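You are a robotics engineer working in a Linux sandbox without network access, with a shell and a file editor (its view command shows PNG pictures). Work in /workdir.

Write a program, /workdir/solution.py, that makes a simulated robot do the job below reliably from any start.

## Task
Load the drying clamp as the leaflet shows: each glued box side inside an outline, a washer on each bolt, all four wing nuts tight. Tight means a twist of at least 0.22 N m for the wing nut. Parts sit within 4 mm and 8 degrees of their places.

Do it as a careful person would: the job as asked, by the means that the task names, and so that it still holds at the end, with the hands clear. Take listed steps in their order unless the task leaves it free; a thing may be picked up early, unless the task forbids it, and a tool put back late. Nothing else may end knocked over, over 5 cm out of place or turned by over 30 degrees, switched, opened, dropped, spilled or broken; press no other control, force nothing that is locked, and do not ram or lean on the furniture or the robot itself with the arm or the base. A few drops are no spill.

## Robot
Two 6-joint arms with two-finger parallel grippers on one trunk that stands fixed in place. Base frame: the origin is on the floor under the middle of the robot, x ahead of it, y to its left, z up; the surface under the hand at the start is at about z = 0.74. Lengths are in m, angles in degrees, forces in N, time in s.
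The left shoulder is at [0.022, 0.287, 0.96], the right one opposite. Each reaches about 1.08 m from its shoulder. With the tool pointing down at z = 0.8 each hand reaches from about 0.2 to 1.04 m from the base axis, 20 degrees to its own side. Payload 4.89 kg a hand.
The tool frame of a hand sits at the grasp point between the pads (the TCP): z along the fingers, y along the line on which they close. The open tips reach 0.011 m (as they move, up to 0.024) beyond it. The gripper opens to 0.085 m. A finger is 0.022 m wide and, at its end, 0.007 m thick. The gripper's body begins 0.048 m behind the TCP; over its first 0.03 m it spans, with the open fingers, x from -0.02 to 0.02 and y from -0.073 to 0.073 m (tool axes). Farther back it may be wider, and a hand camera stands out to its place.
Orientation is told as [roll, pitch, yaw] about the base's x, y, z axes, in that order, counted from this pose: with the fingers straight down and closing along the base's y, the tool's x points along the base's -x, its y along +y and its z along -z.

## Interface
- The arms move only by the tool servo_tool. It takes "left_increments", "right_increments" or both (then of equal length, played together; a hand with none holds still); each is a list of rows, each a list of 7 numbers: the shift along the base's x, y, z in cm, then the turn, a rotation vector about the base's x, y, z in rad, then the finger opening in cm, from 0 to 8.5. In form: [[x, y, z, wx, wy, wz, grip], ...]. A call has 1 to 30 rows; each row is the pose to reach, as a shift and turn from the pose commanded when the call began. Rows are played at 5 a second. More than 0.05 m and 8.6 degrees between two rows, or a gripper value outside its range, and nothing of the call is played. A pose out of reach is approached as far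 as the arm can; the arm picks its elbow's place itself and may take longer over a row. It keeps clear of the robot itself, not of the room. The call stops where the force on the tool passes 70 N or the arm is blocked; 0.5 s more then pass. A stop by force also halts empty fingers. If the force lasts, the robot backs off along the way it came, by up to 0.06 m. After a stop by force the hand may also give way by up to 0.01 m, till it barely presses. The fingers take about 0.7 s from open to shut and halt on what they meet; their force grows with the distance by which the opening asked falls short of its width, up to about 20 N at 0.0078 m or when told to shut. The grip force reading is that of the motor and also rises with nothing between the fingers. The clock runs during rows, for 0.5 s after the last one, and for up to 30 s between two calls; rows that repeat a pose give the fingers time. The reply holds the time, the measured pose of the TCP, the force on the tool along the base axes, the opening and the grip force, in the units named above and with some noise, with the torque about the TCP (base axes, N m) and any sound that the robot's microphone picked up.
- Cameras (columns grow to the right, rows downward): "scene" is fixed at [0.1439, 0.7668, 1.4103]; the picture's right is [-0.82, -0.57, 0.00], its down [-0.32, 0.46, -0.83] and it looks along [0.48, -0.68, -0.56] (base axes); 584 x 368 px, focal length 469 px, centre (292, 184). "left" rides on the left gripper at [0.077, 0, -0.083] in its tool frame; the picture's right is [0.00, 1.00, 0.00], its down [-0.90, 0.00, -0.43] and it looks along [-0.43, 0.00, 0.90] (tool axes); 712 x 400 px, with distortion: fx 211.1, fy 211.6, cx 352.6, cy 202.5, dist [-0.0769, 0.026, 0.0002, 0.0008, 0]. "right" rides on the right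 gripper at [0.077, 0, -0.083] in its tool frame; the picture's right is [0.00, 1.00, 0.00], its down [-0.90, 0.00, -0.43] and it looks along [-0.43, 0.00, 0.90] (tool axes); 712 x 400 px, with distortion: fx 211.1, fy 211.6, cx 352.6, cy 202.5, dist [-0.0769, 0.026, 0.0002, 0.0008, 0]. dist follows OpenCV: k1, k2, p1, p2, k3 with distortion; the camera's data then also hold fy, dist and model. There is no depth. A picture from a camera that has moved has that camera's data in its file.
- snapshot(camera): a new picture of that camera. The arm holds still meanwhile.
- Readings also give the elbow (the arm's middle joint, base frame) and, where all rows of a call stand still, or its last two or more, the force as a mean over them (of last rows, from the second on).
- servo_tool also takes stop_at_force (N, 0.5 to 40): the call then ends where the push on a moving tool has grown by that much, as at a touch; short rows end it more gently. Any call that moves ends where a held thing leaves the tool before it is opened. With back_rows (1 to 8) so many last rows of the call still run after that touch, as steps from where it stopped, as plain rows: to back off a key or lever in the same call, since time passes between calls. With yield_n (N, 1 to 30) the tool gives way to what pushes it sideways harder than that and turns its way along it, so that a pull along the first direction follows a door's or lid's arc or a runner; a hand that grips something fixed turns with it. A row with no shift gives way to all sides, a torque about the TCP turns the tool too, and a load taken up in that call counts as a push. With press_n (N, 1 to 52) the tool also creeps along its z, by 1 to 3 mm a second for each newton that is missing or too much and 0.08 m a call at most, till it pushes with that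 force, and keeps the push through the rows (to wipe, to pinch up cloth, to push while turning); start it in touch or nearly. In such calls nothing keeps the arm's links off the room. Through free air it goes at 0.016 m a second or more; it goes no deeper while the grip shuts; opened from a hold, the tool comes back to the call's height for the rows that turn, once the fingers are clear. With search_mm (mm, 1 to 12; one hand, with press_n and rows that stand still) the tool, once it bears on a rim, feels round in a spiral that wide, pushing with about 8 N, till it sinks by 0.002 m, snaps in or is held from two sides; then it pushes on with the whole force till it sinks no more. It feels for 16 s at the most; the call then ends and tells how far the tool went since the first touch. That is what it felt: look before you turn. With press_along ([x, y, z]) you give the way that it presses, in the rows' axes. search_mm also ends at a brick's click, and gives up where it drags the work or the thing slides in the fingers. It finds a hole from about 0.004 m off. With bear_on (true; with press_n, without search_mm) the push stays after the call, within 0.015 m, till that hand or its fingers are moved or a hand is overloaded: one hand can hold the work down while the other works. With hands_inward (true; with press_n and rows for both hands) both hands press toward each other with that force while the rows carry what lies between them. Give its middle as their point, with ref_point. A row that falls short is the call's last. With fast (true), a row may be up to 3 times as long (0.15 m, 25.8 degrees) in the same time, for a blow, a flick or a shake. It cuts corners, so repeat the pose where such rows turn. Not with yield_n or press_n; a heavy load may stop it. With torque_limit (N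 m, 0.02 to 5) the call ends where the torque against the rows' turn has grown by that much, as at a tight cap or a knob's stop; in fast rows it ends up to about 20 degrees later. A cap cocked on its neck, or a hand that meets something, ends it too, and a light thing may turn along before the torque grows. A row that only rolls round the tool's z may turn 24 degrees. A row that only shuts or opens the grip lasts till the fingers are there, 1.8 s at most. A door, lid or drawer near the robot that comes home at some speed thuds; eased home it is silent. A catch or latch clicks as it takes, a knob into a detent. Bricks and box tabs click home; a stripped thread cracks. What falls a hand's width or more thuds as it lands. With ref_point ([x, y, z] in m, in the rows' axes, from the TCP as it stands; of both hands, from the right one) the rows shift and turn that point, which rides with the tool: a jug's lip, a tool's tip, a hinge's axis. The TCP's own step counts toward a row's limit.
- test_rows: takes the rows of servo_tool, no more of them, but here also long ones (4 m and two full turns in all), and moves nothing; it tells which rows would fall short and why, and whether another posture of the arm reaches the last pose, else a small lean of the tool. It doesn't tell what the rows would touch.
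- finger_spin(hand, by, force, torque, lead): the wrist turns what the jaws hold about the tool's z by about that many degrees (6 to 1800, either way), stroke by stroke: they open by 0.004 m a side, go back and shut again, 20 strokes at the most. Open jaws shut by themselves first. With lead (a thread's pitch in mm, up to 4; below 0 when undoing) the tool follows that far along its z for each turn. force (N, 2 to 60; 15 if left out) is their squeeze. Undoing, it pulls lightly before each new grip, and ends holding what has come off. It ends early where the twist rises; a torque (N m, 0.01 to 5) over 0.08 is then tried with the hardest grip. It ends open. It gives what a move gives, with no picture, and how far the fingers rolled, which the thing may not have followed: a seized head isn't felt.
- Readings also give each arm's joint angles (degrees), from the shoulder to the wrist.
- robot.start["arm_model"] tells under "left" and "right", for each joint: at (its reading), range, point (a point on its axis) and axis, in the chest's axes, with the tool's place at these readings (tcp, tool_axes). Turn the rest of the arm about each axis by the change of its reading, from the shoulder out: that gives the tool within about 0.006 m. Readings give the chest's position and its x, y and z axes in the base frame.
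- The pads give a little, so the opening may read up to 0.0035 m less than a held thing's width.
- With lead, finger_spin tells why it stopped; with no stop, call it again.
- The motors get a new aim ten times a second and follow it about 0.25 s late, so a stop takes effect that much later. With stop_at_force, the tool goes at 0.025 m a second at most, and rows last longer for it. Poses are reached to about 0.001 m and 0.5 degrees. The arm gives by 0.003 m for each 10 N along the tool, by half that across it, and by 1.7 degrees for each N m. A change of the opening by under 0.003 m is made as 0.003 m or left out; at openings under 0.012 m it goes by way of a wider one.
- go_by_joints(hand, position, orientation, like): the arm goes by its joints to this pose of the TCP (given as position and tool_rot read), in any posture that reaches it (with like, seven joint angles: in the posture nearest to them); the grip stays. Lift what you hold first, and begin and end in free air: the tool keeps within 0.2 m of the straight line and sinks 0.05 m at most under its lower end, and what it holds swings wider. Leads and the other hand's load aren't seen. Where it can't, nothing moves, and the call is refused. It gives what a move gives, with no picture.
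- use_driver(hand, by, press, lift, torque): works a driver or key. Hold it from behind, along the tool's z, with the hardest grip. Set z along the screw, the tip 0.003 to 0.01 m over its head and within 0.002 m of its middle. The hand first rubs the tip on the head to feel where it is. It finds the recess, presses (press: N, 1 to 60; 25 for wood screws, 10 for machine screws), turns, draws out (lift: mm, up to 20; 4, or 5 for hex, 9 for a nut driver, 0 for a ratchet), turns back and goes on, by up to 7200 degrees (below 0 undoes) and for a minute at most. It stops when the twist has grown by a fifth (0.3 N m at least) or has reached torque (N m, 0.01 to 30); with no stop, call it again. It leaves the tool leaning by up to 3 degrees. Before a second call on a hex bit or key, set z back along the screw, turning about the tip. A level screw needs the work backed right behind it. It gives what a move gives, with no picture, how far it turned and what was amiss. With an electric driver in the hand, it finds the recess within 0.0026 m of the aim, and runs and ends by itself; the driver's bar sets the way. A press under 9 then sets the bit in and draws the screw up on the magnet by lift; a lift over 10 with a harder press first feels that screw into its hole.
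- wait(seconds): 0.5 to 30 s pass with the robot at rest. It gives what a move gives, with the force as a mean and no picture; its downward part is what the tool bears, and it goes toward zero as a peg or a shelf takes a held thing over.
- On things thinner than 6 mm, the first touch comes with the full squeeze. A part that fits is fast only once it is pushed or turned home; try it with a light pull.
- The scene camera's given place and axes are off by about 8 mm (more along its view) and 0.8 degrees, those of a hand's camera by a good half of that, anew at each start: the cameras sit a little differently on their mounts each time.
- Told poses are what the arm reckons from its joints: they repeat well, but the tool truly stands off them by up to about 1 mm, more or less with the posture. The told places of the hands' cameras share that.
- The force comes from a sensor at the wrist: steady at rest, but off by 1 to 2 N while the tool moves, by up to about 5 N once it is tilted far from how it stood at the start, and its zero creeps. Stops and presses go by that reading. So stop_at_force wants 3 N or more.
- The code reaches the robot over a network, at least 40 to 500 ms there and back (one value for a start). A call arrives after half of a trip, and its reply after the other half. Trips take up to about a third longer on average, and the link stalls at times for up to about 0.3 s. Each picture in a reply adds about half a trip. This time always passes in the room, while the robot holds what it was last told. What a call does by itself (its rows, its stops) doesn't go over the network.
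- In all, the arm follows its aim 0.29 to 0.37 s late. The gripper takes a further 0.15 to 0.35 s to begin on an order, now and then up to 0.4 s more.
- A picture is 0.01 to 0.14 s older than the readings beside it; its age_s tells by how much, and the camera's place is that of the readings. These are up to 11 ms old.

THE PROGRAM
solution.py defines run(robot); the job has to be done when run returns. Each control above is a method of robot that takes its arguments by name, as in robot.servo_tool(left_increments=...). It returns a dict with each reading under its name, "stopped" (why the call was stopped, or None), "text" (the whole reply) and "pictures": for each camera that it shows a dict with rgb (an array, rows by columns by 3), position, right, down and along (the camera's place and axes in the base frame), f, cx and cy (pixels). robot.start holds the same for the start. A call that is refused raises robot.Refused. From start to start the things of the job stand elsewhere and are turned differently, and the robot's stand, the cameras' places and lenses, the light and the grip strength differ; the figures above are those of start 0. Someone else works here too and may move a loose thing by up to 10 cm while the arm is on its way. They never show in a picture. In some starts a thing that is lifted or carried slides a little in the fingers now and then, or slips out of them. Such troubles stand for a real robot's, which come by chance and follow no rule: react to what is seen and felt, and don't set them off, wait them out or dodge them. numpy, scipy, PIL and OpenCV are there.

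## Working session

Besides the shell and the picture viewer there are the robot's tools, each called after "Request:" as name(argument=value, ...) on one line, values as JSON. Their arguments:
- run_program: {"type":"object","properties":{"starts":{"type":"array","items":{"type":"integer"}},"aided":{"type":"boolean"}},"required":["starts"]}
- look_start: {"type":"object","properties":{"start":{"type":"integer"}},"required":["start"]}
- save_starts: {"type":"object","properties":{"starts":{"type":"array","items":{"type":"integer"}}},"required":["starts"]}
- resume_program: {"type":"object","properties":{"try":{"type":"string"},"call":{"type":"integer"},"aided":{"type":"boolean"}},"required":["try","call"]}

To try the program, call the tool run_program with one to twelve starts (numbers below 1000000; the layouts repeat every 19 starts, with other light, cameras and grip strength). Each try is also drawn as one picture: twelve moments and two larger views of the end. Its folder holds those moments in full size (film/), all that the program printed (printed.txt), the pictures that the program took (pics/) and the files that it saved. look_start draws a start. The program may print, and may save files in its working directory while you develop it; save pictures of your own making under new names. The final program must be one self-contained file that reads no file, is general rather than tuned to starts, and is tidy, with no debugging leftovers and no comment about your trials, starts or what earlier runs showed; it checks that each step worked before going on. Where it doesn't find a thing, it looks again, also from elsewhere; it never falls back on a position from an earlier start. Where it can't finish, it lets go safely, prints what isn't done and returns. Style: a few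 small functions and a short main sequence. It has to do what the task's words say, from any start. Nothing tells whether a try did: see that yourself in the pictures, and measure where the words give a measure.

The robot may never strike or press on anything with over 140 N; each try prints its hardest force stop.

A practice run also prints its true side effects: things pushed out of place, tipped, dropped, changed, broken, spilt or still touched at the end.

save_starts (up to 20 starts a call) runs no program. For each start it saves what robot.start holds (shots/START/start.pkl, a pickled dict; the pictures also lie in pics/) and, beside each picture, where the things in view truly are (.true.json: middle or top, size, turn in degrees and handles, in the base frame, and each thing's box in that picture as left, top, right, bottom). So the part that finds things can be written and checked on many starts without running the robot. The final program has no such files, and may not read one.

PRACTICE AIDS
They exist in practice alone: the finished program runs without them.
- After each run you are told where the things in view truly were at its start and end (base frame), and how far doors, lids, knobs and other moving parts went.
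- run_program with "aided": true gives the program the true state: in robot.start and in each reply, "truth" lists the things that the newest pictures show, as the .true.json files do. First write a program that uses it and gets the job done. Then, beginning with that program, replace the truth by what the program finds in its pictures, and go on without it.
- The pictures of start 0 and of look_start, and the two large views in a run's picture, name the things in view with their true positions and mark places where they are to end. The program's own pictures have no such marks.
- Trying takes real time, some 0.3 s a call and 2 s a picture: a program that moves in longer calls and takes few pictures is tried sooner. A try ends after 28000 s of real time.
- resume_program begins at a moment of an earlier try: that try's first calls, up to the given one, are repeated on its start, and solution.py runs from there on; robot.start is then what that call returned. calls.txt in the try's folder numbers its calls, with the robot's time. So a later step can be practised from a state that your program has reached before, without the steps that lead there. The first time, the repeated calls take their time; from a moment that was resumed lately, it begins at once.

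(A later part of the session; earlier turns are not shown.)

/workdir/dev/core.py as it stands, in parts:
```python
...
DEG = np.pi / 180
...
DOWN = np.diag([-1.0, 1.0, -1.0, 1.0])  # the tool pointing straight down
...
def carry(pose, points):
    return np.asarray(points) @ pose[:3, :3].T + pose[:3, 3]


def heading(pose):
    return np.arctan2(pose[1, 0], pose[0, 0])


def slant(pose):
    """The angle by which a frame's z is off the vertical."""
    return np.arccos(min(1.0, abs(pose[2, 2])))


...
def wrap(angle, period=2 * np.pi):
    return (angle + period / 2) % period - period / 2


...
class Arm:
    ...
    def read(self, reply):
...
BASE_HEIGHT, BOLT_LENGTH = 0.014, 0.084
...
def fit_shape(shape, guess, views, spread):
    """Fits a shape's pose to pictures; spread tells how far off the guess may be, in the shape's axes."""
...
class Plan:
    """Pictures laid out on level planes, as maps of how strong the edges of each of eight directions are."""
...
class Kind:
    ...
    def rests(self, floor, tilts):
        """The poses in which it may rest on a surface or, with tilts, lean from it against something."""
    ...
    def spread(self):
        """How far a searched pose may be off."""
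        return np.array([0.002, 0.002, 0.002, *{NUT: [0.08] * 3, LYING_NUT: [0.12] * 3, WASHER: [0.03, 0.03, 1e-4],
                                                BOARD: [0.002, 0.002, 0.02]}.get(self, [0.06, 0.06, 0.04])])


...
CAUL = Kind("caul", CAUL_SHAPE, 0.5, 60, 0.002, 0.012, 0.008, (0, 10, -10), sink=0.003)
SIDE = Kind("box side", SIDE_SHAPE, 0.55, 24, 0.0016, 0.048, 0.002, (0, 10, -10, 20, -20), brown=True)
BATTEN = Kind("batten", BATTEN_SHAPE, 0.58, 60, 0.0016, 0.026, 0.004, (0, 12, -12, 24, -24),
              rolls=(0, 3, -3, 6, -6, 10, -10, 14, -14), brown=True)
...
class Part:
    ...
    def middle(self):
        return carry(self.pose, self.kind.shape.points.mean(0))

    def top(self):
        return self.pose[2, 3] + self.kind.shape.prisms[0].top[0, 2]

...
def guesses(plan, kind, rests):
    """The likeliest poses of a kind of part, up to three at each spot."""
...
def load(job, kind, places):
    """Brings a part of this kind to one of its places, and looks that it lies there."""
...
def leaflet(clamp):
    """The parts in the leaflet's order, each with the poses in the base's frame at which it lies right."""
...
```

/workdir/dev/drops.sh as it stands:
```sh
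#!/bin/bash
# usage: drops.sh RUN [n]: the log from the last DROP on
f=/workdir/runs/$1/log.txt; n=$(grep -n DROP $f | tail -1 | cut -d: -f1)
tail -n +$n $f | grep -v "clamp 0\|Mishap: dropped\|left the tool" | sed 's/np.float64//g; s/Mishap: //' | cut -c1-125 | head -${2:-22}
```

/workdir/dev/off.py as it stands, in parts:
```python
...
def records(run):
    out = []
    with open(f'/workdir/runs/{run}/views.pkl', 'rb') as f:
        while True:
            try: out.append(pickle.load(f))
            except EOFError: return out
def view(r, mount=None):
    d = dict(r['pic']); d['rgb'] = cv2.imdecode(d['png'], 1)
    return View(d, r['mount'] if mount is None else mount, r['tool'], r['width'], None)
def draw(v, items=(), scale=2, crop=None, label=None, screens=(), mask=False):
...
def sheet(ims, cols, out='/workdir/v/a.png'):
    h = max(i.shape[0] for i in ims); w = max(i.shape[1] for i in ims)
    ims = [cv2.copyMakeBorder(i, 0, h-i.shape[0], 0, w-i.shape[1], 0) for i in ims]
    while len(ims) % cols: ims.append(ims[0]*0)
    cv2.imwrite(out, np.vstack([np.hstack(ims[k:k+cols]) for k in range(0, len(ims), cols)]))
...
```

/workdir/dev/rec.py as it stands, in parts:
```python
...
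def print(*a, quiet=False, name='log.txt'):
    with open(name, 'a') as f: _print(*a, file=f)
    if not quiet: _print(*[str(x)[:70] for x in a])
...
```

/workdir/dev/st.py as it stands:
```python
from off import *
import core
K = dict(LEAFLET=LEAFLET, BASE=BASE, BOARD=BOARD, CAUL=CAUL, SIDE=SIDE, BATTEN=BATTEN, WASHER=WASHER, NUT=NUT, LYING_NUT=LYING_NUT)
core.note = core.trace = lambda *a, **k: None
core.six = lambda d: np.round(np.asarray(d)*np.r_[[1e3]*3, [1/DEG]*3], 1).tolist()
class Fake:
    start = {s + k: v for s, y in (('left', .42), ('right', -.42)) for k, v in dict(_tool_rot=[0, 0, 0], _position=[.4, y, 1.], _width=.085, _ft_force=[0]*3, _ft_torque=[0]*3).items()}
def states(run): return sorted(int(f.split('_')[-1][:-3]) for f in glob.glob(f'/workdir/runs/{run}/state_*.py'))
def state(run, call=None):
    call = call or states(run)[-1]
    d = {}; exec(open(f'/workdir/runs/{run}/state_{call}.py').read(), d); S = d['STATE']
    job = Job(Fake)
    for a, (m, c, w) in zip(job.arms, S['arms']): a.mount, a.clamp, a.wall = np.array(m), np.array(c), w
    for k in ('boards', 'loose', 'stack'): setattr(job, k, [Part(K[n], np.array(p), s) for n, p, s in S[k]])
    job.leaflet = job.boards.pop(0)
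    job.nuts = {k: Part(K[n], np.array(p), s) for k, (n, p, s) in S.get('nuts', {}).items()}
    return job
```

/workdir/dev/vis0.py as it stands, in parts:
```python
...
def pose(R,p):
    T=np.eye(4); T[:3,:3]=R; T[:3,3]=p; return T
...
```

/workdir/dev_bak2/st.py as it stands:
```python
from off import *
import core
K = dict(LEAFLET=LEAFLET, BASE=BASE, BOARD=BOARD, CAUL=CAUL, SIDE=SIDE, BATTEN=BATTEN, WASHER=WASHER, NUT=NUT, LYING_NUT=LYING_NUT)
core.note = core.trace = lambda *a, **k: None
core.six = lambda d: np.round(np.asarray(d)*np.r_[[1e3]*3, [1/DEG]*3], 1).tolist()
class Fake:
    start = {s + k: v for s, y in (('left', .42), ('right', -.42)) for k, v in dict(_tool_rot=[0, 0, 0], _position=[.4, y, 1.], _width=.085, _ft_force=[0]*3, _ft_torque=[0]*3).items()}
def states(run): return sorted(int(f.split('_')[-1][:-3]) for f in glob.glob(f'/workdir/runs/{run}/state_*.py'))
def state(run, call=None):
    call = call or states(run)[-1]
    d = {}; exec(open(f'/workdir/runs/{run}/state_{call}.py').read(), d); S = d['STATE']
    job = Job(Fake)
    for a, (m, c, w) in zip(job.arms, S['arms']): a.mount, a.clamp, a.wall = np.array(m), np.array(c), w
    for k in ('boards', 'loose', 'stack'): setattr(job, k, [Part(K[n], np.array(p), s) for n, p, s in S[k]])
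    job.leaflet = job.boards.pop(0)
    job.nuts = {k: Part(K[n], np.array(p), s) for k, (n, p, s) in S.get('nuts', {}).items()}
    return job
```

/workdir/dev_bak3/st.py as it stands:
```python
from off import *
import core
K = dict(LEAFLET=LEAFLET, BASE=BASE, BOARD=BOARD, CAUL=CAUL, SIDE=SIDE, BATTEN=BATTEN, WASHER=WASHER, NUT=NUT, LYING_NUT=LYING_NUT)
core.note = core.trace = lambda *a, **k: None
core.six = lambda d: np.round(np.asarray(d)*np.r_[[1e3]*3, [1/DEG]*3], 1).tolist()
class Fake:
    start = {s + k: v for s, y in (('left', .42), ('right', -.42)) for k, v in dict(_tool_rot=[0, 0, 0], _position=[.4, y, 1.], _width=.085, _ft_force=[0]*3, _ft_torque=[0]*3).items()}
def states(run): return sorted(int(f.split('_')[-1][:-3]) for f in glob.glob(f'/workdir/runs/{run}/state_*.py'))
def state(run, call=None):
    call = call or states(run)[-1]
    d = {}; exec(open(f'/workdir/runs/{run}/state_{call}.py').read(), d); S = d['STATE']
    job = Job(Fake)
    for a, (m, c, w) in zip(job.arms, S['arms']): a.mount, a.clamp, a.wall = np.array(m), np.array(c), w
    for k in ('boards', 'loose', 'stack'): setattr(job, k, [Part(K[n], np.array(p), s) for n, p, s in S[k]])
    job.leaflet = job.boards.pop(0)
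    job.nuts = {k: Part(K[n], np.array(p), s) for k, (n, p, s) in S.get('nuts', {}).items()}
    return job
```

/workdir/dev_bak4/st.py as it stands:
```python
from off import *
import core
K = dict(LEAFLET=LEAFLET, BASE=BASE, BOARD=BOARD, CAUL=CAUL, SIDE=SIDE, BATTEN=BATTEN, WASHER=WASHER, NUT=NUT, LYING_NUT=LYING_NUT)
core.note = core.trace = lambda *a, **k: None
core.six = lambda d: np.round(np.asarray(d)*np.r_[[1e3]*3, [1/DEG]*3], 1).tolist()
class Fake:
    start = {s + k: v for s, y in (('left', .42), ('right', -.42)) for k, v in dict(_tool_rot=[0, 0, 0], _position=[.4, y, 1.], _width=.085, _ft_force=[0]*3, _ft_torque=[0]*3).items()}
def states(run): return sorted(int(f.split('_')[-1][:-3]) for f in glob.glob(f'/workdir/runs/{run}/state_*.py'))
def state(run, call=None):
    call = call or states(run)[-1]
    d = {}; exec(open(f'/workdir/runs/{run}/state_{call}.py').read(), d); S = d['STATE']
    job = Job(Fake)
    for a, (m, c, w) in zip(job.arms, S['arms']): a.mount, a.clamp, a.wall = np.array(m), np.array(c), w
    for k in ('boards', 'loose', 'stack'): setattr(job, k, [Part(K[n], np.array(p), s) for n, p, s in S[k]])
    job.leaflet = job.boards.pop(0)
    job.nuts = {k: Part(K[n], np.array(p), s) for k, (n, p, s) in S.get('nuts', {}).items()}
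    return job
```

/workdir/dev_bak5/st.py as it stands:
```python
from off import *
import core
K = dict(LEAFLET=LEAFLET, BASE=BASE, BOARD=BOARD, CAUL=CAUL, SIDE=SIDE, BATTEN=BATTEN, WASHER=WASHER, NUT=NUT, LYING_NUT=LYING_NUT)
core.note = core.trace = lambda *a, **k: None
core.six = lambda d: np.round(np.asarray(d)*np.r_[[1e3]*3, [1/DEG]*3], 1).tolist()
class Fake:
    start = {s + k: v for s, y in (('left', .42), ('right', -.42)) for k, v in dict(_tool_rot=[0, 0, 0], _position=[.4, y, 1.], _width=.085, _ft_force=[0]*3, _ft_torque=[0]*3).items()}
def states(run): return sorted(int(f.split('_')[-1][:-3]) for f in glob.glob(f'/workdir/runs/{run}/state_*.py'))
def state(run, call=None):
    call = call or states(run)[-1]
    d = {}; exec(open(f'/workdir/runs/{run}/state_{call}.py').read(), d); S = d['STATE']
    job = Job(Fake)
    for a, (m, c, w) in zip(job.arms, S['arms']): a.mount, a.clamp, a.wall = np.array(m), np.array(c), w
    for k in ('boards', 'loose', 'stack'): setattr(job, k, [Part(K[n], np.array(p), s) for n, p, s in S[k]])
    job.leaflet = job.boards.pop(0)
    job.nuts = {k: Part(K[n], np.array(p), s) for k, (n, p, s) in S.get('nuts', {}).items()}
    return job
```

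```bash
cd /workdir/dev; ./drops.sh 022_start33 30; echo; ./drops.sh 022_start22 16
```

```text
#155 DROP washer 11 0.099
#160 found washer [0.903, -0.393, 0.754] 90 0 0.69 False
#160 found washer [0.848, -0.393, 0.753] 90 0 0.647 False
#160 found washer [0.903, -0.341, 0.754] 90 1 0.592 False
#160 found washer [0.937, -0.113, 0.74] 0 1 0.554 False
#160 plan right washer [0.903, -0.393, 0.754] [0.1, 0.1, 11.4, 83.3] 0
#162 confirm washer 0.658 0.639 1.0 [0.3, 0.2, 1.4, -0.6, 0.3, 0.0] 0.755
#162 picked washer short -1.788 width 24.0 [-0.1, 0.1, 1.7]
#163 hold washer [0.53] 0.859 [-0.3, 1.0, -0.1, -0.9, -0.1, 0.0] 24.0
#163 rim [0.0, 0.0] -0.498 [-0.4, -0.8, 1.9] [0.08, -0.03, 0.03]
#163 rim [-0.369, 0.338] 0.002 [-0.1, 0.1, 2.5] [-0.01, -0.02, 0.01]
#163 over [0.062, -0.704] [-0.4, -0.2, 1.5]
#163 put washer 0.015 [0.5, 0.2, 2.5]
#165 lies washer 0.609 1.0 [-0.7, -0.1, -0.1, -0.0, -0.0, 0.0]
--- saved at call 748 stack 12 0
#165 plan right washer [0.848, -0.393, 0.753] [0.1, 11.4, 83.3] 0
#167 confirm washer 0.708 0.709 1.0 [0.3, 0.1, 0.6, -0.7, 0.2, 0.0] 0.754
#167 picked washer short -2.399 width 24.0 [-0.5, -0.3, 2.1]
#168 hold washer [0.59] 0.812 [-0.2, 0.6, -0.1, -1.4, -0.0, -0.0] 24.0
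#168 over [0.0, 0.0] [-0.5, -0.1, 1.4]
#168 put washer -0.068 [-0.3, -0.5, 2.3]
#170 lies washer 0.569 1.0 [0.1, 0.0, 0.1, -0.2, -0.1, -0.0]
--- saved at call 774 stack 13 0
#170 plan right washer [0.903, -0.341, 0.754] [11.4, 83.3] 0
#172 confirm washer 0.632 0.557 1.0 [0.3, 0.1, 1.4, -0.2, -0.0, -0.0] 0.755
#172 picked washer short -1.859 width 24.0 [-0.2, -0.5, 1.8]
#173 hold washer [0.52] 0.788 [-0.2, 0.6, -0.1, -0.5, -0.0, 0.0] 24.0
#173 over [0.0, 0.0] [-0.8, -0.2, 1.8]
#173 put washer -0.15 [-0.2, 0.6, 2.9]
#175 lies washer 0.625 1.0 [-0.4, -0.4, 0.0, -0.2, 0.1, 0.0]

#118 DROP washer 12 0.074
#123 found washer [0.849, -0.493, 0.754] 90 1 0.707 False
#123 found washer [0.904, -0.493, 0.754] 90 0 0.695 False
#127 on clamp washer [47.734, 51.354, 72.741] 0.73 0.524 0
#132 plan right washer [0.904, -0.493, 0.754] [0.3, 0.2] 0
#134 confirm washer 0.657 0.584 1.0 [0.1, 0.0, 0.3, -0.4, 0.0, -0.0] 0.754
#134 picked washer short -2.137 width 23.9 [-0.8, -0.3, 0.6]
#135 hold washer [0.55] 0.828 [0.0, 1.0, -0.1, -3.3, 0.1, -0.0] 23.9
#135 over [0.0, 0.0] [-0.9, -0.4, 0.6]
#135 put washer -0.085 [-0.7, -0.2, 2.0]
#137 lies washer 0.793 1.0 [0.4, 0.4, 0.9, -0.2, -0.1, 0.0]
--- saved at call 552 stack 13 0
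#137 plan right washer [0.849, -0.493, 0.754] [0.3] 0
#139 confirm washer 0.679 0.605 1.0 [0.1, 0.1, 0.4, -0.7, 0.1, 0.0] 0.754
#139 picked washer short -2.724 width 23.9 [-0.9, -0.4, 0.6]
#140 hold washer [0.54] 0.828 [0.0, 0.8, -0.0, -2.4, 0.1, -0.0] 23.9
```

```bash
cd /workdir/runs; for r in 019_start40 019_start43 019_start46 020_start53 021_start67 021_start79; do echo "== $r"; grep -B3 "left the tool" $r/log.txt | grep -v "^--\|confirm" | sed 's/np.float64//g' | cut -c1-135; done | head -70
```

```text
== 019_start40
#30 picked caul short 0.092 width 12.1 [0.4, -0.2, 0.7]
   [call 122 stopped: stopped in row 11 (left hand): the held thing left the tool; the commanded pose is now the measured one]
Mishap: the left arm was stopped: stopped in row 11 (left hand): the held thing left the tool; the commanded pose is now the measured o
== 019_start43
#30 picked caul short 0.149 width 11.8 [0.1, -0.1, 0.3]
   [call 116 stopped: stopped in row 5 (right hand): the held thing left the tool; the commanded pose is now the measured one]
Mishap: the right arm was stopped: stopped in row 5 (right hand): the held thing left the tool; the commanded pose is now the measured 
#49 picked caul short 0.659 width 11.8 [-0.8, -0.2, 0.8]
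   [call 224 stopped: stopped in row 6 (left hand): the held thing left the tool; the commanded pose is now the measured one]
Mishap: the left arm was stopped: stopped in row 6 (left hand): the held thing left the tool; the commanded pose is now the measured on
#68 picked caul short 0.402 width 11.8 [-0.8, -0.7, 0.4]
   [call 324 stopped: stopped in row 5 (left hand): the held thing left the tool; the commanded pose is now the measured one]
Mishap: the left arm was stopped: stopped in row 5 (left hand): the held thing left the tool; the commanded pose is now the measured on
== 019_start46
#30 picked caul short -0.507 width 11.9 [-0.6, -0.3, -0.6]
   [call 116 stopped: stopped in row 7 (right hand): the held thing left the tool; the commanded pose is now the measured one]
Mishap: the right arm was stopped: stopped in row 7 (right hand): the held thing left the tool; the commanded pose is now the measured 
== 020_start53
#32 picked caul short -2.13 width 12.1 [0.7, -0.4, 1.7]
   [call 117 stopped: stopped in row 7 (right hand): the held thing left the tool; the commanded pose is now the measured one]
Mishap: the right arm was stopped: stopped in row 7 (right hand): the held thing left the tool; the commanded pose is now the measured 
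== 021_start67
#37 plan right caul [0.771, -0.219, 0.746] [0.4, 0.1, 0.1] 0
#39 picked caul short -2.304 width 11.8 [-0.4, 0.0, 2.2]
   [call 133 stopped: stopped in row 8 (right hand): the held thing left the tool; the commanded pose is now the measured one]
Mishap: the right arm was stopped: stopped in row 8 (right hand): the held thing left the tool; the commanded pose is now the measured 
#44 plan right caul [0.77, -0.214, 0.746] [0.4, 0.1, 0.1] 0
#46 picked caul short -2.406 width 11.8 [0.9, -0.6, -0.5]
   [call 156 stopped: stopped in row 6 (right hand): the held thing left the tool; the commanded pose is now the measured one]
Mishap: the right arm was stopped: stopped in row 6 (right hand): the held thing left the tool; the commanded pose is now the measured 
== 021_start79
#67 plan left caul [0.9, 0.25, 0.747] [1.1] 0
#69 picked caul short -2.043 width 11.9 [1.2, -0.9, 1.0]
   [call 288 stopped: stopped in row 6 (left hand): the held thing left the tool; the commanded pose is now the measured one]
Mishap: the left arm was stopped: stopped in row 6 (left hand): the held thing left the tool; the commanded pose is now the measured on
```

```bash
cd /workdir/dev; cat off.py | head -40; ./drops.sh 022_start25 30; echo; ./drops.sh 022_start19 24
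```

```text
import pickle, sys, time, glob
sys.path.insert(0, '/workdir/dev')
from core import *
np.set_printoptions(suppress=True, linewidth=170)
def records(run):
    out = []
    with open(f'/workdir/runs/{run}/views.pkl', 'rb') as f:
        while True:
            try: out.append(pickle.load(f))
            except EOFError: return out
def view(r, mount=None):
    d = dict(r['pic']); d['rgb'] = cv2.imdecode(d['png'], 1)
    return View(d, r['mount'] if mount is None else mount, r['tool'], r['width'], None)
def draw(v, items=(), scale=2, crop=None, label=None, screens=(), mask=False):
    im = cv2.resize(v.rgb.astype(np.uint8)[:, :, ::-1], None, fx=scale, fy=scale, interpolation=cv2.INTER_CUBIC)
    if mask:
        for p in v.gripper.prisms[:-2]:
            uv = v.project(carry(v.tool, np.array(p.edges(.002))[:, :3]))
            for q in (uv + .5)*scale - .5:
                if abs(q).max() < 5000: cv2.circle(im, tuple(np.round(q).astype(int)), 0, (0, 255, 255), -1)
    for it in items:
        shape, pose = it[:2]; col = it[2] if len(it) > 2 else (0, 0, 255)
        s = shape.seen_from(carry(np.linalg.inv(pose), v.camera[:3, 3]))
        P = carry(pose, s[:, :3]); P = P[v.shows(P)]
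        for q in (v.project(P) + .5)*scale - .5: cv2.circle(im, tuple(np.round(q).astype(int)), 1 if scale > 2.5 else 0, col, -1)
    if crop is not None:
        if len(crop) == 2:
            c = v.project(np.array(crop[0], float)[None])[0]; h = crop[1]
            im = cv2.getRectSubPix(im, (int(2*h*scale), int(2*h*scale)), tuple((c*scale).round().clip(0, [im.shape[1]-1, im.shape[0]-1])))
        else: im = im[int(crop[1]*scale):int(crop[3]*scale), int(crop[0]*scale):int(crop[2]*scale)]
    im = np.ascontiguousarray(im)
    if label: cv2.putText(im, label, (3, 14), 0, .45, (0, 0, 255), 1)
    return im
def sheet(ims, cols, out='/workdir/v/a.png'):
    h = max(i.shape[0] for i in ims); w = max(i.shape[1] for i in ims)
    ims = [cv2.copyMakeBorder(i, 0, h-i.shape[0], 0, w-i.shape[1], 0) for i in ims]
    while len(ims) % cols: ims.append(ims[0]*0)
    cv2.imwrite(out, np.vstack([np.hstack(ims[k:k+cols]) for k in range(0, len(ims), cols)]))
def fmt(p):
    return '%.4f %.4f %.4f ' % tuple(p[:3, 3]) + 'r%.1f p%.1f y%.2f' % tuple(Rotation.from_matrix(p[:3, :3]).as_euler('xyz', degrees=True))
#58 DROP caul 5 0.085
#63 found caul [0.588, 0.278, 0.746] 58 0 0.859 False
#67 on clamp caul [-0.298, -0.598, 17.553] 0.248 0.571 0
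#67 on clamp caul [-0.306, -0.604, 17.517] 0.345 0.572 4
#72 plan left caul [0.588, 0.278, 0.746] [0.5] 0
#74 confirm caul 0.889 0.853 0.871 [0.1, -0.3, 0.1, -0.2, 0.0, -0.0] 0.746
#74 picked caul short -2.507 width 12.1 [-0.2, 0.4, 4.1]
#75 hold caul [0.77, 0.77, 0.62, 0.77] 0.633 [-0.1, -1.0, -0.3, 0.0, 0.1, -0.0] 12.1
#75 rim [0.0, 0.0] 7.374 [-1.0, 0.3, 0.6] [-0.03, -0.09, 0.01]
#75 rim [-0.369, 0.338] 7.887 [0.0, -0.6, 1.2] [0.06, -0.04, 0.0]
#75 rim [0.062, -0.704] 3.086 [-1.4, -0.1, 0.6] [0.05, -0.05, 0.05]
#75 rim [0.527, 0.687] 3.285 [-0.5, -0.3, 1.6] [0.1, -0.02, 0.0]
#75 rim [-0.985, -0.174] 3.277 [0.4, -0.9, 0.8] [0.06, -0.08, 0.09]
#75 rim [0.943, -0.6] 3.376 [-0.5, 0.0, 1.6] [0.0, -0.04, 0.01]
#75 rim [-0.318, 1.183] 3.781 [0.2, -4.2, -0.1] [0.0, -0.01, 0.06]
#75 rim [-0.609, -1.174] 2.871 [0.1, -1.1, 0.7] [-0.05, -0.1, 0.03]
#75 rim [1.328, 0.486] 3.381 [-2.7, -1.7, 1.4] [-0.03, -0.12, 0.03]
#75 rim [-1.387, 0.572] 3.683 [-0.9, -1.4, 0.3] [0.03, -0.13, 0.01]
#75 rim [0.671, -1.432] 2.871 [-0.4, 0.0, 2.0] [0.13, -0.04, 0.05]
#75 rim [0.496, 1.583] 3.887 [-1.2, -4.3, 0.3] [-0.01, -0.11, 0.02]
#75 rim [-1.498, -0.869] 3.072 [1.1, -3.0, -0.6] [-0.15, -0.25, 0.01]
#75 rim [1.761, -0.386] 3.276 [-0.4, -0.9, 1.0] [-0.02, -0.02, 0.01]
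the caul doesn't go over the bolts.
#80 found caul [0.587, 0.279, 0.746] 58 0 0.87 False
#84 on clamp caul [-0.283, -0.669, 17.609] 0.036 0.561 0
#84 on clamp caul [-1.296, -93.292, 49.648] 40.674 0.759 4
#84 plan left caul [0.587, 0.279, 0.746] [0.5, 1.4] 0
#86 confirm caul 0.893 0.864 0.869 [0.0, 0.0, -0.1, -0.3, -0.1, -0.0] 0.746
#86 picked caul short -2.508 width 12.1 [-1.1, 0.5, 3.8]
#87 hold caul [0.81, 0.81, 0.63, 0.81] 0.627 [-0.4, -2.2, -0.3, -0.1, 0.0, -0.0] 12.1

#59 DROP box side 6 0.029
#68 on clamp box side [45.927, -6.393, 41.904] 0.254 0.745 0
no box side was found that can be picked up.
#82 on clamp box side [45.939, -6.105, 41.93] 0.38 0.728 0
#87 plan left box side [0.724, 0.007, 0.789] [-98.8] 0
#89 confirm box side 0.826 0.801 1.0 [0.2, -0.2, 0.4, -0.0, 0.5, -0.1] 0.79
#89 picked box side short -0.052 width 48.1 [0.9, -0.7, -0.3]
#90 hold box side [0.75, 0.74, 0.6, 0.75] 0.821 [0.5, -0.1, 0.0, 0.6, -0.0, -0.2] 48.1
#90 put box side 0.319 [-0.1, -1.1, 0.0]
#92 lies box side 0.643 1.0 [-0.2, 0.7, -0.3, 0.8, -0.4, 0.9]
--- saved at call 333 stack 7 0
no box side was found that can be picked up.
#101 on clamp box side [47.741, 0.971, 42.156] 0.718 0.738 0
#101 on clamp box side [47.75, 0.969, 42.174] 0.775 0.738 4
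no box side was found that can be picked up.
#115 on clamp box side [47.663, 1.01, 42.379] 0.749 0.754 0
#115 on clamp box side [47.698, 1.018, 42.248] 1.132 0.752 4
no box side was found that can be picked up.
#129 on clamp box side [47.705, 0.967, 41.992] 0.603 0.747 0
#129 on clamp box side [47.715, 0.967, 42.016] 0.694 0.747 4
no box side was found that can be picked up.
#143 on clamp box side [47.801, 0.954, 42.139] 0.297 0.765 0
#143 on clamp box side [47.842, 0.947, 42.11] 0.458 0.766 4
no box side was found that can be picked up.
```

```bash
cd /workdir/dev; cat > t60.py <<'E'
from st import *
import re
cases = []
for run in sorted(d.split('/')[-1] for d in glob.glob('/workdir/runs/022_*')) + ['021_start67']:
    R = records(run)
    log = open(f'/workdir/runs/{run}/log.txt').read().split('\n')
    drops = [(int(l.split()[0][1:]), l.split()[2]) for l in log if ' DROP ' in l] or [(40, 'caul')]
    yaw = [heading(r['tool'] @ DOWN) for r in R]
    for i in range(drops[0][0], len(R) - 3):
        d = [wrap(yaw[i + k + 1] - yaw[i + k]) / DEG for k in range(3)]
        if all(55 < x < 125 for x in d) and all('look_at' in r['tag'] for r in R[i:i + 4]):
            kind = [k for n, k in drops if n <= i][-1]
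            tr = []
            for r in R[i:i+4]:
                for t in (r['truth'] or []):
                    if kind in t.get('name', '') and t not in tr: tr.append(t)
            cases.append((run, i, kind))
            print(run, i, kind)
pickle.dump(cases, open('/workdir/v/cases.pkl', 'wb'))
print(R[0].keys())
r = records('022_start25')[64]; print(r['truth'][:3])
E
python3 t60.py | awk '{printf "%s; ", $0} END{print ""}' | sed 's/022_start//g' | cut -c1-2500
```

```text
19 64 box; 19 78 box; 19 97 box; 19 111 box; 19 125 box; 19 139 box; 19 153 box; 20 42 box; 20 53 box; 20 115 batten; 20 131 batten; 20 142 batten; 20 153 batten; 20 164 batten; 22 81 caul; 22 102 batten; 22 123 washer; 22 147 washer; 22 161 washer; 22 175 washer; 22 189 washer; 22 203 washer; 23 32 box; 23 63 caul; 25 27 box; 25 28 box; 25 63 caul; 25 80 caul; 25 113 caul; 25 125 caul; 25 136 caul; 25 150 caul; 26 59 caul; 26 88 caul; 26 89 caul; 26 99 caul; 26 113 caul; 26 127 caul; 26 141 caul; 28 52 caul; 28 95 batten; 28 109 batten; 28 123 batten; 28 137 batten; 28 151 batten; 29 42 box; 29 53 box; 29 74 caul; 29 110 batten; 29 136 washer; 30 37 caul; 30 53 caul; 30 70 caul; 30 120 box; 30 134 box; 30 181 batten; 30 195 batten; 30 209 batten; 30 223 batten; 30 237 batten; 33 66 caul; 33 83 caul; 33 100 caul; 33 112 caul; 021_start67 51 caul; 021_start67 62 caul; 021_start67 73 caul; dict_keys(['pic', 'side', 'mount', 'tool', 'width', 'tag', 'truth', 'clamp', 'held']); [{'name': 'drying clamp base', 'centre': [0.713, -0.117, 0.788], 'size': [0.18, 0.14, 0.097], 'yaw': -17.0, 'tilt': 0, 'foot_top_z': [0.74, 0.837]}, {'name': 'glued box side', 'centre': [0.666, -0.104, 0.76], 'size': [0.048, 0.07, 0.012], 'yaw': -17.0, 'tilt': 180, 'foot_top_z': [0.754, 0.766]}, {'name': 'glued box side', 'centre':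 [0.759, -0.131, 0.76], 'size': [0.048, 0.07, 0.012], 'yaw': -17.0, 'tilt': 0, 'foot_top_z': [0.754, 0.766]}]; 
```

```bash
cd /workdir/dev; cat > t61.py <<'E'
from st import *
cases = pickle.load(open('/workdir/v/cases.pkl', 'rb'))
out, last, cache = [], None, {}
for run, i, kind in cases:
    if kind not in ('caul', 'box', 'batten') or run.startswith('021'): continue
    R = cache.setdefault(run, None) or records(run); cache = {run: R}
    seen = {}
    for r in R[i:i+4]:
        for t in r['truth'] or []:
            if kind in t['name']: seen[tuple(t['centre'])] = t
    inv = np.linalg.inv(R[i]['clamp'])
    odd = []
    for c, t in seen.items():
        m = carry(inv, np.array(c))
        tl = min(t['tilt'], 180 - t['tilt']) if kind != 'caul' else t['tilt']
        placed = tl < 2 and (np.hypot(*m[:2]) < .004 if kind == 'caul' else np.hypot(abs(m[0]) - .048, m[1]) < .004)
        if np.hypot(*m[:2]) < .2 and not placed and (tl > 3 or c[2] > .76 or np.hypot(*m[:2]) < .14): odd.append((c, t['tilt'], (m*1e3).round().tolist()))
    if odd: print(run[-2:], i, kind, [(o[1], o[2]) for o in odd]); out.append((run, i, kind, odd))
pickle.dump(out, open('/workdir/v/cases2.pkl', 'wb'))
E
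python3 t61.py | cut -c1-150
```

```text
19 64 box [(0, [46.0, -6.0, 42.0])]
19 78 box [(0, [46.0, -8.0, 42.0])]
20 42 box [(20, [-17.0, 28.0, 32.0])]
20 53 box [(20, [-15.0, 26.0, 32.0])]
20 115 batten [(53, [108.0, -64.0, 5.0])]
20 131 batten [(58, [111.0, -64.0, 3.0])]
20 142 batten [(58, [111.0, -64.0, 3.0])]
20 153 batten [(58, [111.0, -64.0, 3.0])]
20 164 batten [(58, [111.0, -64.0, 3.0])]
22 81 caul [(23, [11.0, 21.0, 81.0])]
22 102 batten [(47, [5.0, 93.0, 41.0])]
23 32 box [(0, [-79.0, 18.0, 6.0])]
23 63 caul [(48, [93.0, -2.0, 49.0])]
25 27 box [(180, [55.0, -11.0, 6.0])]
25 28 box [(180, [55.0, -11.0, 6.0])]
25 63 caul [(41, [-2.0, -98.0, 53.0])]
25 80 caul [(41, [-2.0, -96.0, 53.0])]
25 113 caul [(4, [-1.0, -142.0, 24.0]), (0, [-2.0, -41.0, 39.0]), (0, [-3.0, -40.0, 21.0])]
25 125 caul [(4, [-1.0, -142.0, 24.0]), (0, [-1.0, -42.0, 39.0]), (0, [-2.0, -40.0, 21.0])]
25 136 caul [(4, [-1.0, -142.0, 24.0]), (0, [-1.0, -42.0, 39.0]), (0, [-3.0, -40.0, 21.0])]
25 150 caul [(4, [-1.0, -142.0, 24.0]), (25, [-19.0, -29.0, 80.0]), (0, [-3.0, -40.0, 21.0])]
26 59 caul [(59, [-15.0, -86.0, 45.0])]
26 88 caul [(17, [-16.0, -120.0, 13.0])]
26 89 caul [(17, [-16.0, -120.0, 13.0])]
26 99 caul [(155, [0.0, -108.0, 11.0]), (0, [-0.0, 5.0, 38.0]), (0, [-1.0, 6.0, 20.0])]
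26 113 caul [(155, [-1.0, -109.0, 11.0]), (0, [-2.0, 4.0, 38.0]), (0, [-3.0, 5.0, 20.0])]
26 127 caul [(155, [0.0, -108.0, 11.0]), (0, [-0.0, 5.0, 38.0]), (0, [-1.0, 6.0, 20.0])]
26 141 caul [(155, [-1.0, -109.0, 11.0]), (0, [-2.0, 4.0, 38.0]), (0, [-3.0, 5.0, 20.0])]
28 52 caul [(33, [-4.0, 5.0, 66.0])]
28 95 batten [(90, [26.0, 5.0, 67.0])]
28 109 batten [(90, [26.0, 7.0, 67.0])]
28 123 batten [(90, [26.0, 5.0, 67.0])]
28 137 batten [(90, [26.0, 7.0, 67.0])]
28 151 batten [(90, [26.0, 5.0, 67.0])]
29 42 box [(15, [25.0, 8.0, 30.0])]
29 53 box [(15, [23.0, 7.0, 30.0])]
29 74 caul [(44, [85.0, -15.0, 50.0])]
29 110 batten [(0, [1.0, -18.0, 74.0])]
30 37 caul [(55, [16.0, -91.0, 46.0])]
30 53 caul [(55, [16.0, -93.0, 46.0])]
30 70 caul [(47, [16.0, -110.0, 41.0])]
30 120 box [(46, [-58.0, -20.0, 66.0])]
30 134 box [(46, [-57.0, -22.0, 66.0])]
30 181 batten [(90, [-34.0, 32.0, 68.0])]
30 195 batten [(90, [-35.0, 34.0, 68.0])]
30 209 batten [(90, [-34.0, 32.0, 68.0])]
30 223 batten [(90, [-35.0, 34.0, 68.0])]
30 237 batten [(90, [-34.0, 32.0, 68.0])]
33 66 caul [(54, [2.0, -91.0, 43.0])]
33 83 caul [(51, [-1.0, -98.0, 41.0])]
33 100 caul [(49, [-2.0, -101.0, 40.0])]
33 112 caul [(44, [-7.0, -106.0, 37.0])]
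```

```bash
cd /workdir/dev; cat > t62.py <<'E'
from st import *
import sys
cases = pickle.load(open('/workdir/v/cases2.pkl', 'rb'))
want = {('22',81),('23',63),('25',63),('26',59),('28',52),('29',74),('30',37),('30',70),('33',66),('33',83),('33',112),('20',42),('20',115),('22',102),('29',42),('30',120)}
part = int(sys.argv[1]); n = 0
for run, i, kind, odd in cases:
    if (run[-2:], i) not in want: continue
    n += 1
    if n % 2 != part: continue
    R = records(run); views = [view(r) for r in R[i:i+4]]; clamp = R[i]['clamp']
    log = open(f'/workdir/runs/{run}/log.txt').read().split('\n')
    call = 0
    for l in log:
        if l.startswith('--- saved'): call = int(l.split()[4])
        if l.startswith('#') and int(l.split()[0][1:]) >= i: break
    job = state(run, call); k = dict(caul=CAUL, box=SIDE, batten=BATTEN)[kind]
    floors = clamp[2, 3] + np.array([-BASE_HEIGHT] + sorted({0.0} | {round(p.top(), 3) for p in job.stack})[-3:])
    t0 = time.time(); c = clamp[:2, 3]
    plan = Plan(views, c - .19, c + .19, k.cell, [p for p in job.loose if p.kind is not k])
    G = guesses(plan, k, [rest for f in floors for rest in k.rests(f, (12, 24, 36, 48, 60))])
    t1 = time.time()
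    truth = np.array(odd[0][0])
    res = []
    for j, g in enumerate(G):
        if np.linalg.norm(g.middle() - truth) > .05: continue
        f1 = fit_shape(k.shape, g.pose, views, k.spread())
        f2 = fit_shape(k.shape, g.pose, views, 2 * k.spread())
        f3 = fit_shape(k.shape, f2.pose, views, k.spread())
        res.append((j, round(slant(g.pose)/DEG), round(float(f1.support), 2), round(float(f2.support), 2), round(float(f3.support), 2), round(1e3*np.linalg.norm(Part(k, f3.pose).middle() - truth))))
    print(run[-2:], i, kind, odd[0][1], 't %.0f' % (t1 - t0), len(res), 'best', [max([r[q] for r in res] or [0]) for q in (2, 3, 4)], sorted(res, key=lambda r: -r[4])[:3], flush=True)
E
(python3 t62.py 0 > /tmp/a0.txt & python3 t62.py 1 > /tmp/a1.txt; wait); cat /tmp/a0.txt /tmp/a1.txt | cut -c1-190
```

```text
Still running in the background as job /tmp/bash_jobs.1000/4e5ffe1b6de3 (pid 8515).
```

```bash
cat /tmp/a0.txt /tmp/a1.txt | cut -c1-190; nproc; uptime
```

```text
20 115 batten 53 t 42 13 best [0.66, 0.66, 0.66] [(0, 48, 0.66, 0.66, 0.66, 3), (1, 36, 0.66, 0.66, 0.66, 3), (2, 60, 0.66, 0.66, 0.66, 3)]
22 102 batten 47 t 45 6 best [0.73, 0.75, 0.75] [(8, 48, 0.26, 0.31, 0.75, 2), (18, 36, 0.73, 0.75, 0.75, 2), (29, 36, 0.32, 0.75, 0.75, 2)]
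25 63 caul 41 t 96 0 best [0, 0, 0] []
28 52 caul 33 t 95 23 best [0.81, 0.81, 0.81] [(0, 36, 0.81, 0.81, 0.81, 4), (1, 24, 0.81, 0.81, 0.81, 4), (2, 36, 0.81, 0.81, 0.81, 4)]
29 74 caul 44 t 109 2 best [0.68, 0.68, 0.68] [(6, 48, 0.68, 0.68, 0.68, 3), (21, 36, 0.33, 0.57, 0.68, 3)]
30 70 caul 47 t 69 5 best [0.61, 0.61, 0.61] [(5, 48, 0.61, 0.61, 0.61, 4), (19, 48, 0.35, 0.61, 0.61, 4), (24, 60, 0.16, 0.18, 0.19, 44)]
33 66 caul 54 t 102 0 best [0, 0, 0] []
20 42 box 20 t 17 23 best [0.74, 0.74, 0.74] [(0, 12, 0.74, 0.74, 0.74, 1), (1, 12, 0.67, 0.74, 0.74, 1), (2, 24, 0.74, 0.74, 0.74, 1)]
22 81 caul 23 t 103 19 best [0.77, 0.77, 0.77] [(0, 24, 0.77, 0.77, 0.77, 4), (1, 12, 0.41, 0.77, 0.77, 4), (2, 12, 0.37, 0.77, 0.77, 4)]
23 63 caul 48 t 90 3 best [0.71, 0.71, 0.71] [(6, 48, 0.71, 0.71, 0.71, 3), (18, 48, 0.27, 0.24, 0.26, 26), (23, 12, 0.23, 0.23, 0.23, 46)]
26 59 caul 59 t 102 0 best [0, 0, 0] []
29 42 box 15 t 19 25 best [0.69, 0.69, 0.69] [(0, 24, 0.69, 0.69, 0.69, 2), (1, 24, 0.69, 0.69, 0.69, 2), (2, 12, 0.69, 0.69, 0.69, 2)]
30 37 caul 55 t 73 1 best [0.19, 0.14, 0.16] [(23, 60, 0.19, 0.14, 0.16, 38)]
30 120 box 46 t 17 3 best [0.26, 0.29, 0.3] [(5, 12, 0.24, 0.29, 0.3, 23), (10, 12, 0.26, 0.26, 0.26, 22), (9, 12, 0.22, 0.21, 0.21, 14)]
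33 83 caul 51 t 104 0 best [0, 0, 0] []
2
 15:48:50 up 14:19,  0 users,  load average: 1.63, 1.74, 1.51
```

```bash
cd /workdir/dev; pkill -f t62.py; cat > t63.py <<'E'
from st import *
import sys
cases = pickle.load(open('/workdir/v/cases2.pkl', 'rb'))
want = [('25',63),('26',59),('30',37),('33',66),('30',120),('33',83)]
ims = []
for run, i, kind, odd in cases:
    if (run[-2:], i) not in want[:4]: continue
    R = records(run)
    for r in [R[i-4], R[i-2]] + R[i:i+4]:
        v = view(r); ims.append(draw(v, scale=0.8, crop=(np.array(odd[0][0]), 130), label=f'{run[-2:]} {i}'))
sheet(ims, 6)
for d in sorted(glob.glob('/workdir/runs/02[01]_*')):
    run = d.split('/')[-1]
    if states(run):
        j = state(run, states(run)[0]); print(round(float(j.leaflet.pose[0, 3] - j.arms[0].clamp[0, 3]), 3), end=' ')
E
python3 t63.py
```

```text
0.139 0.154 0.191 0.194 0.148 0.172 0.212 0.212 0.172 0.151 0.136 0.151 0.157 0.127 0.197 0.188 0.121 0.227 0.157 0.154 0.212 0.151 0.136 0.151 
```

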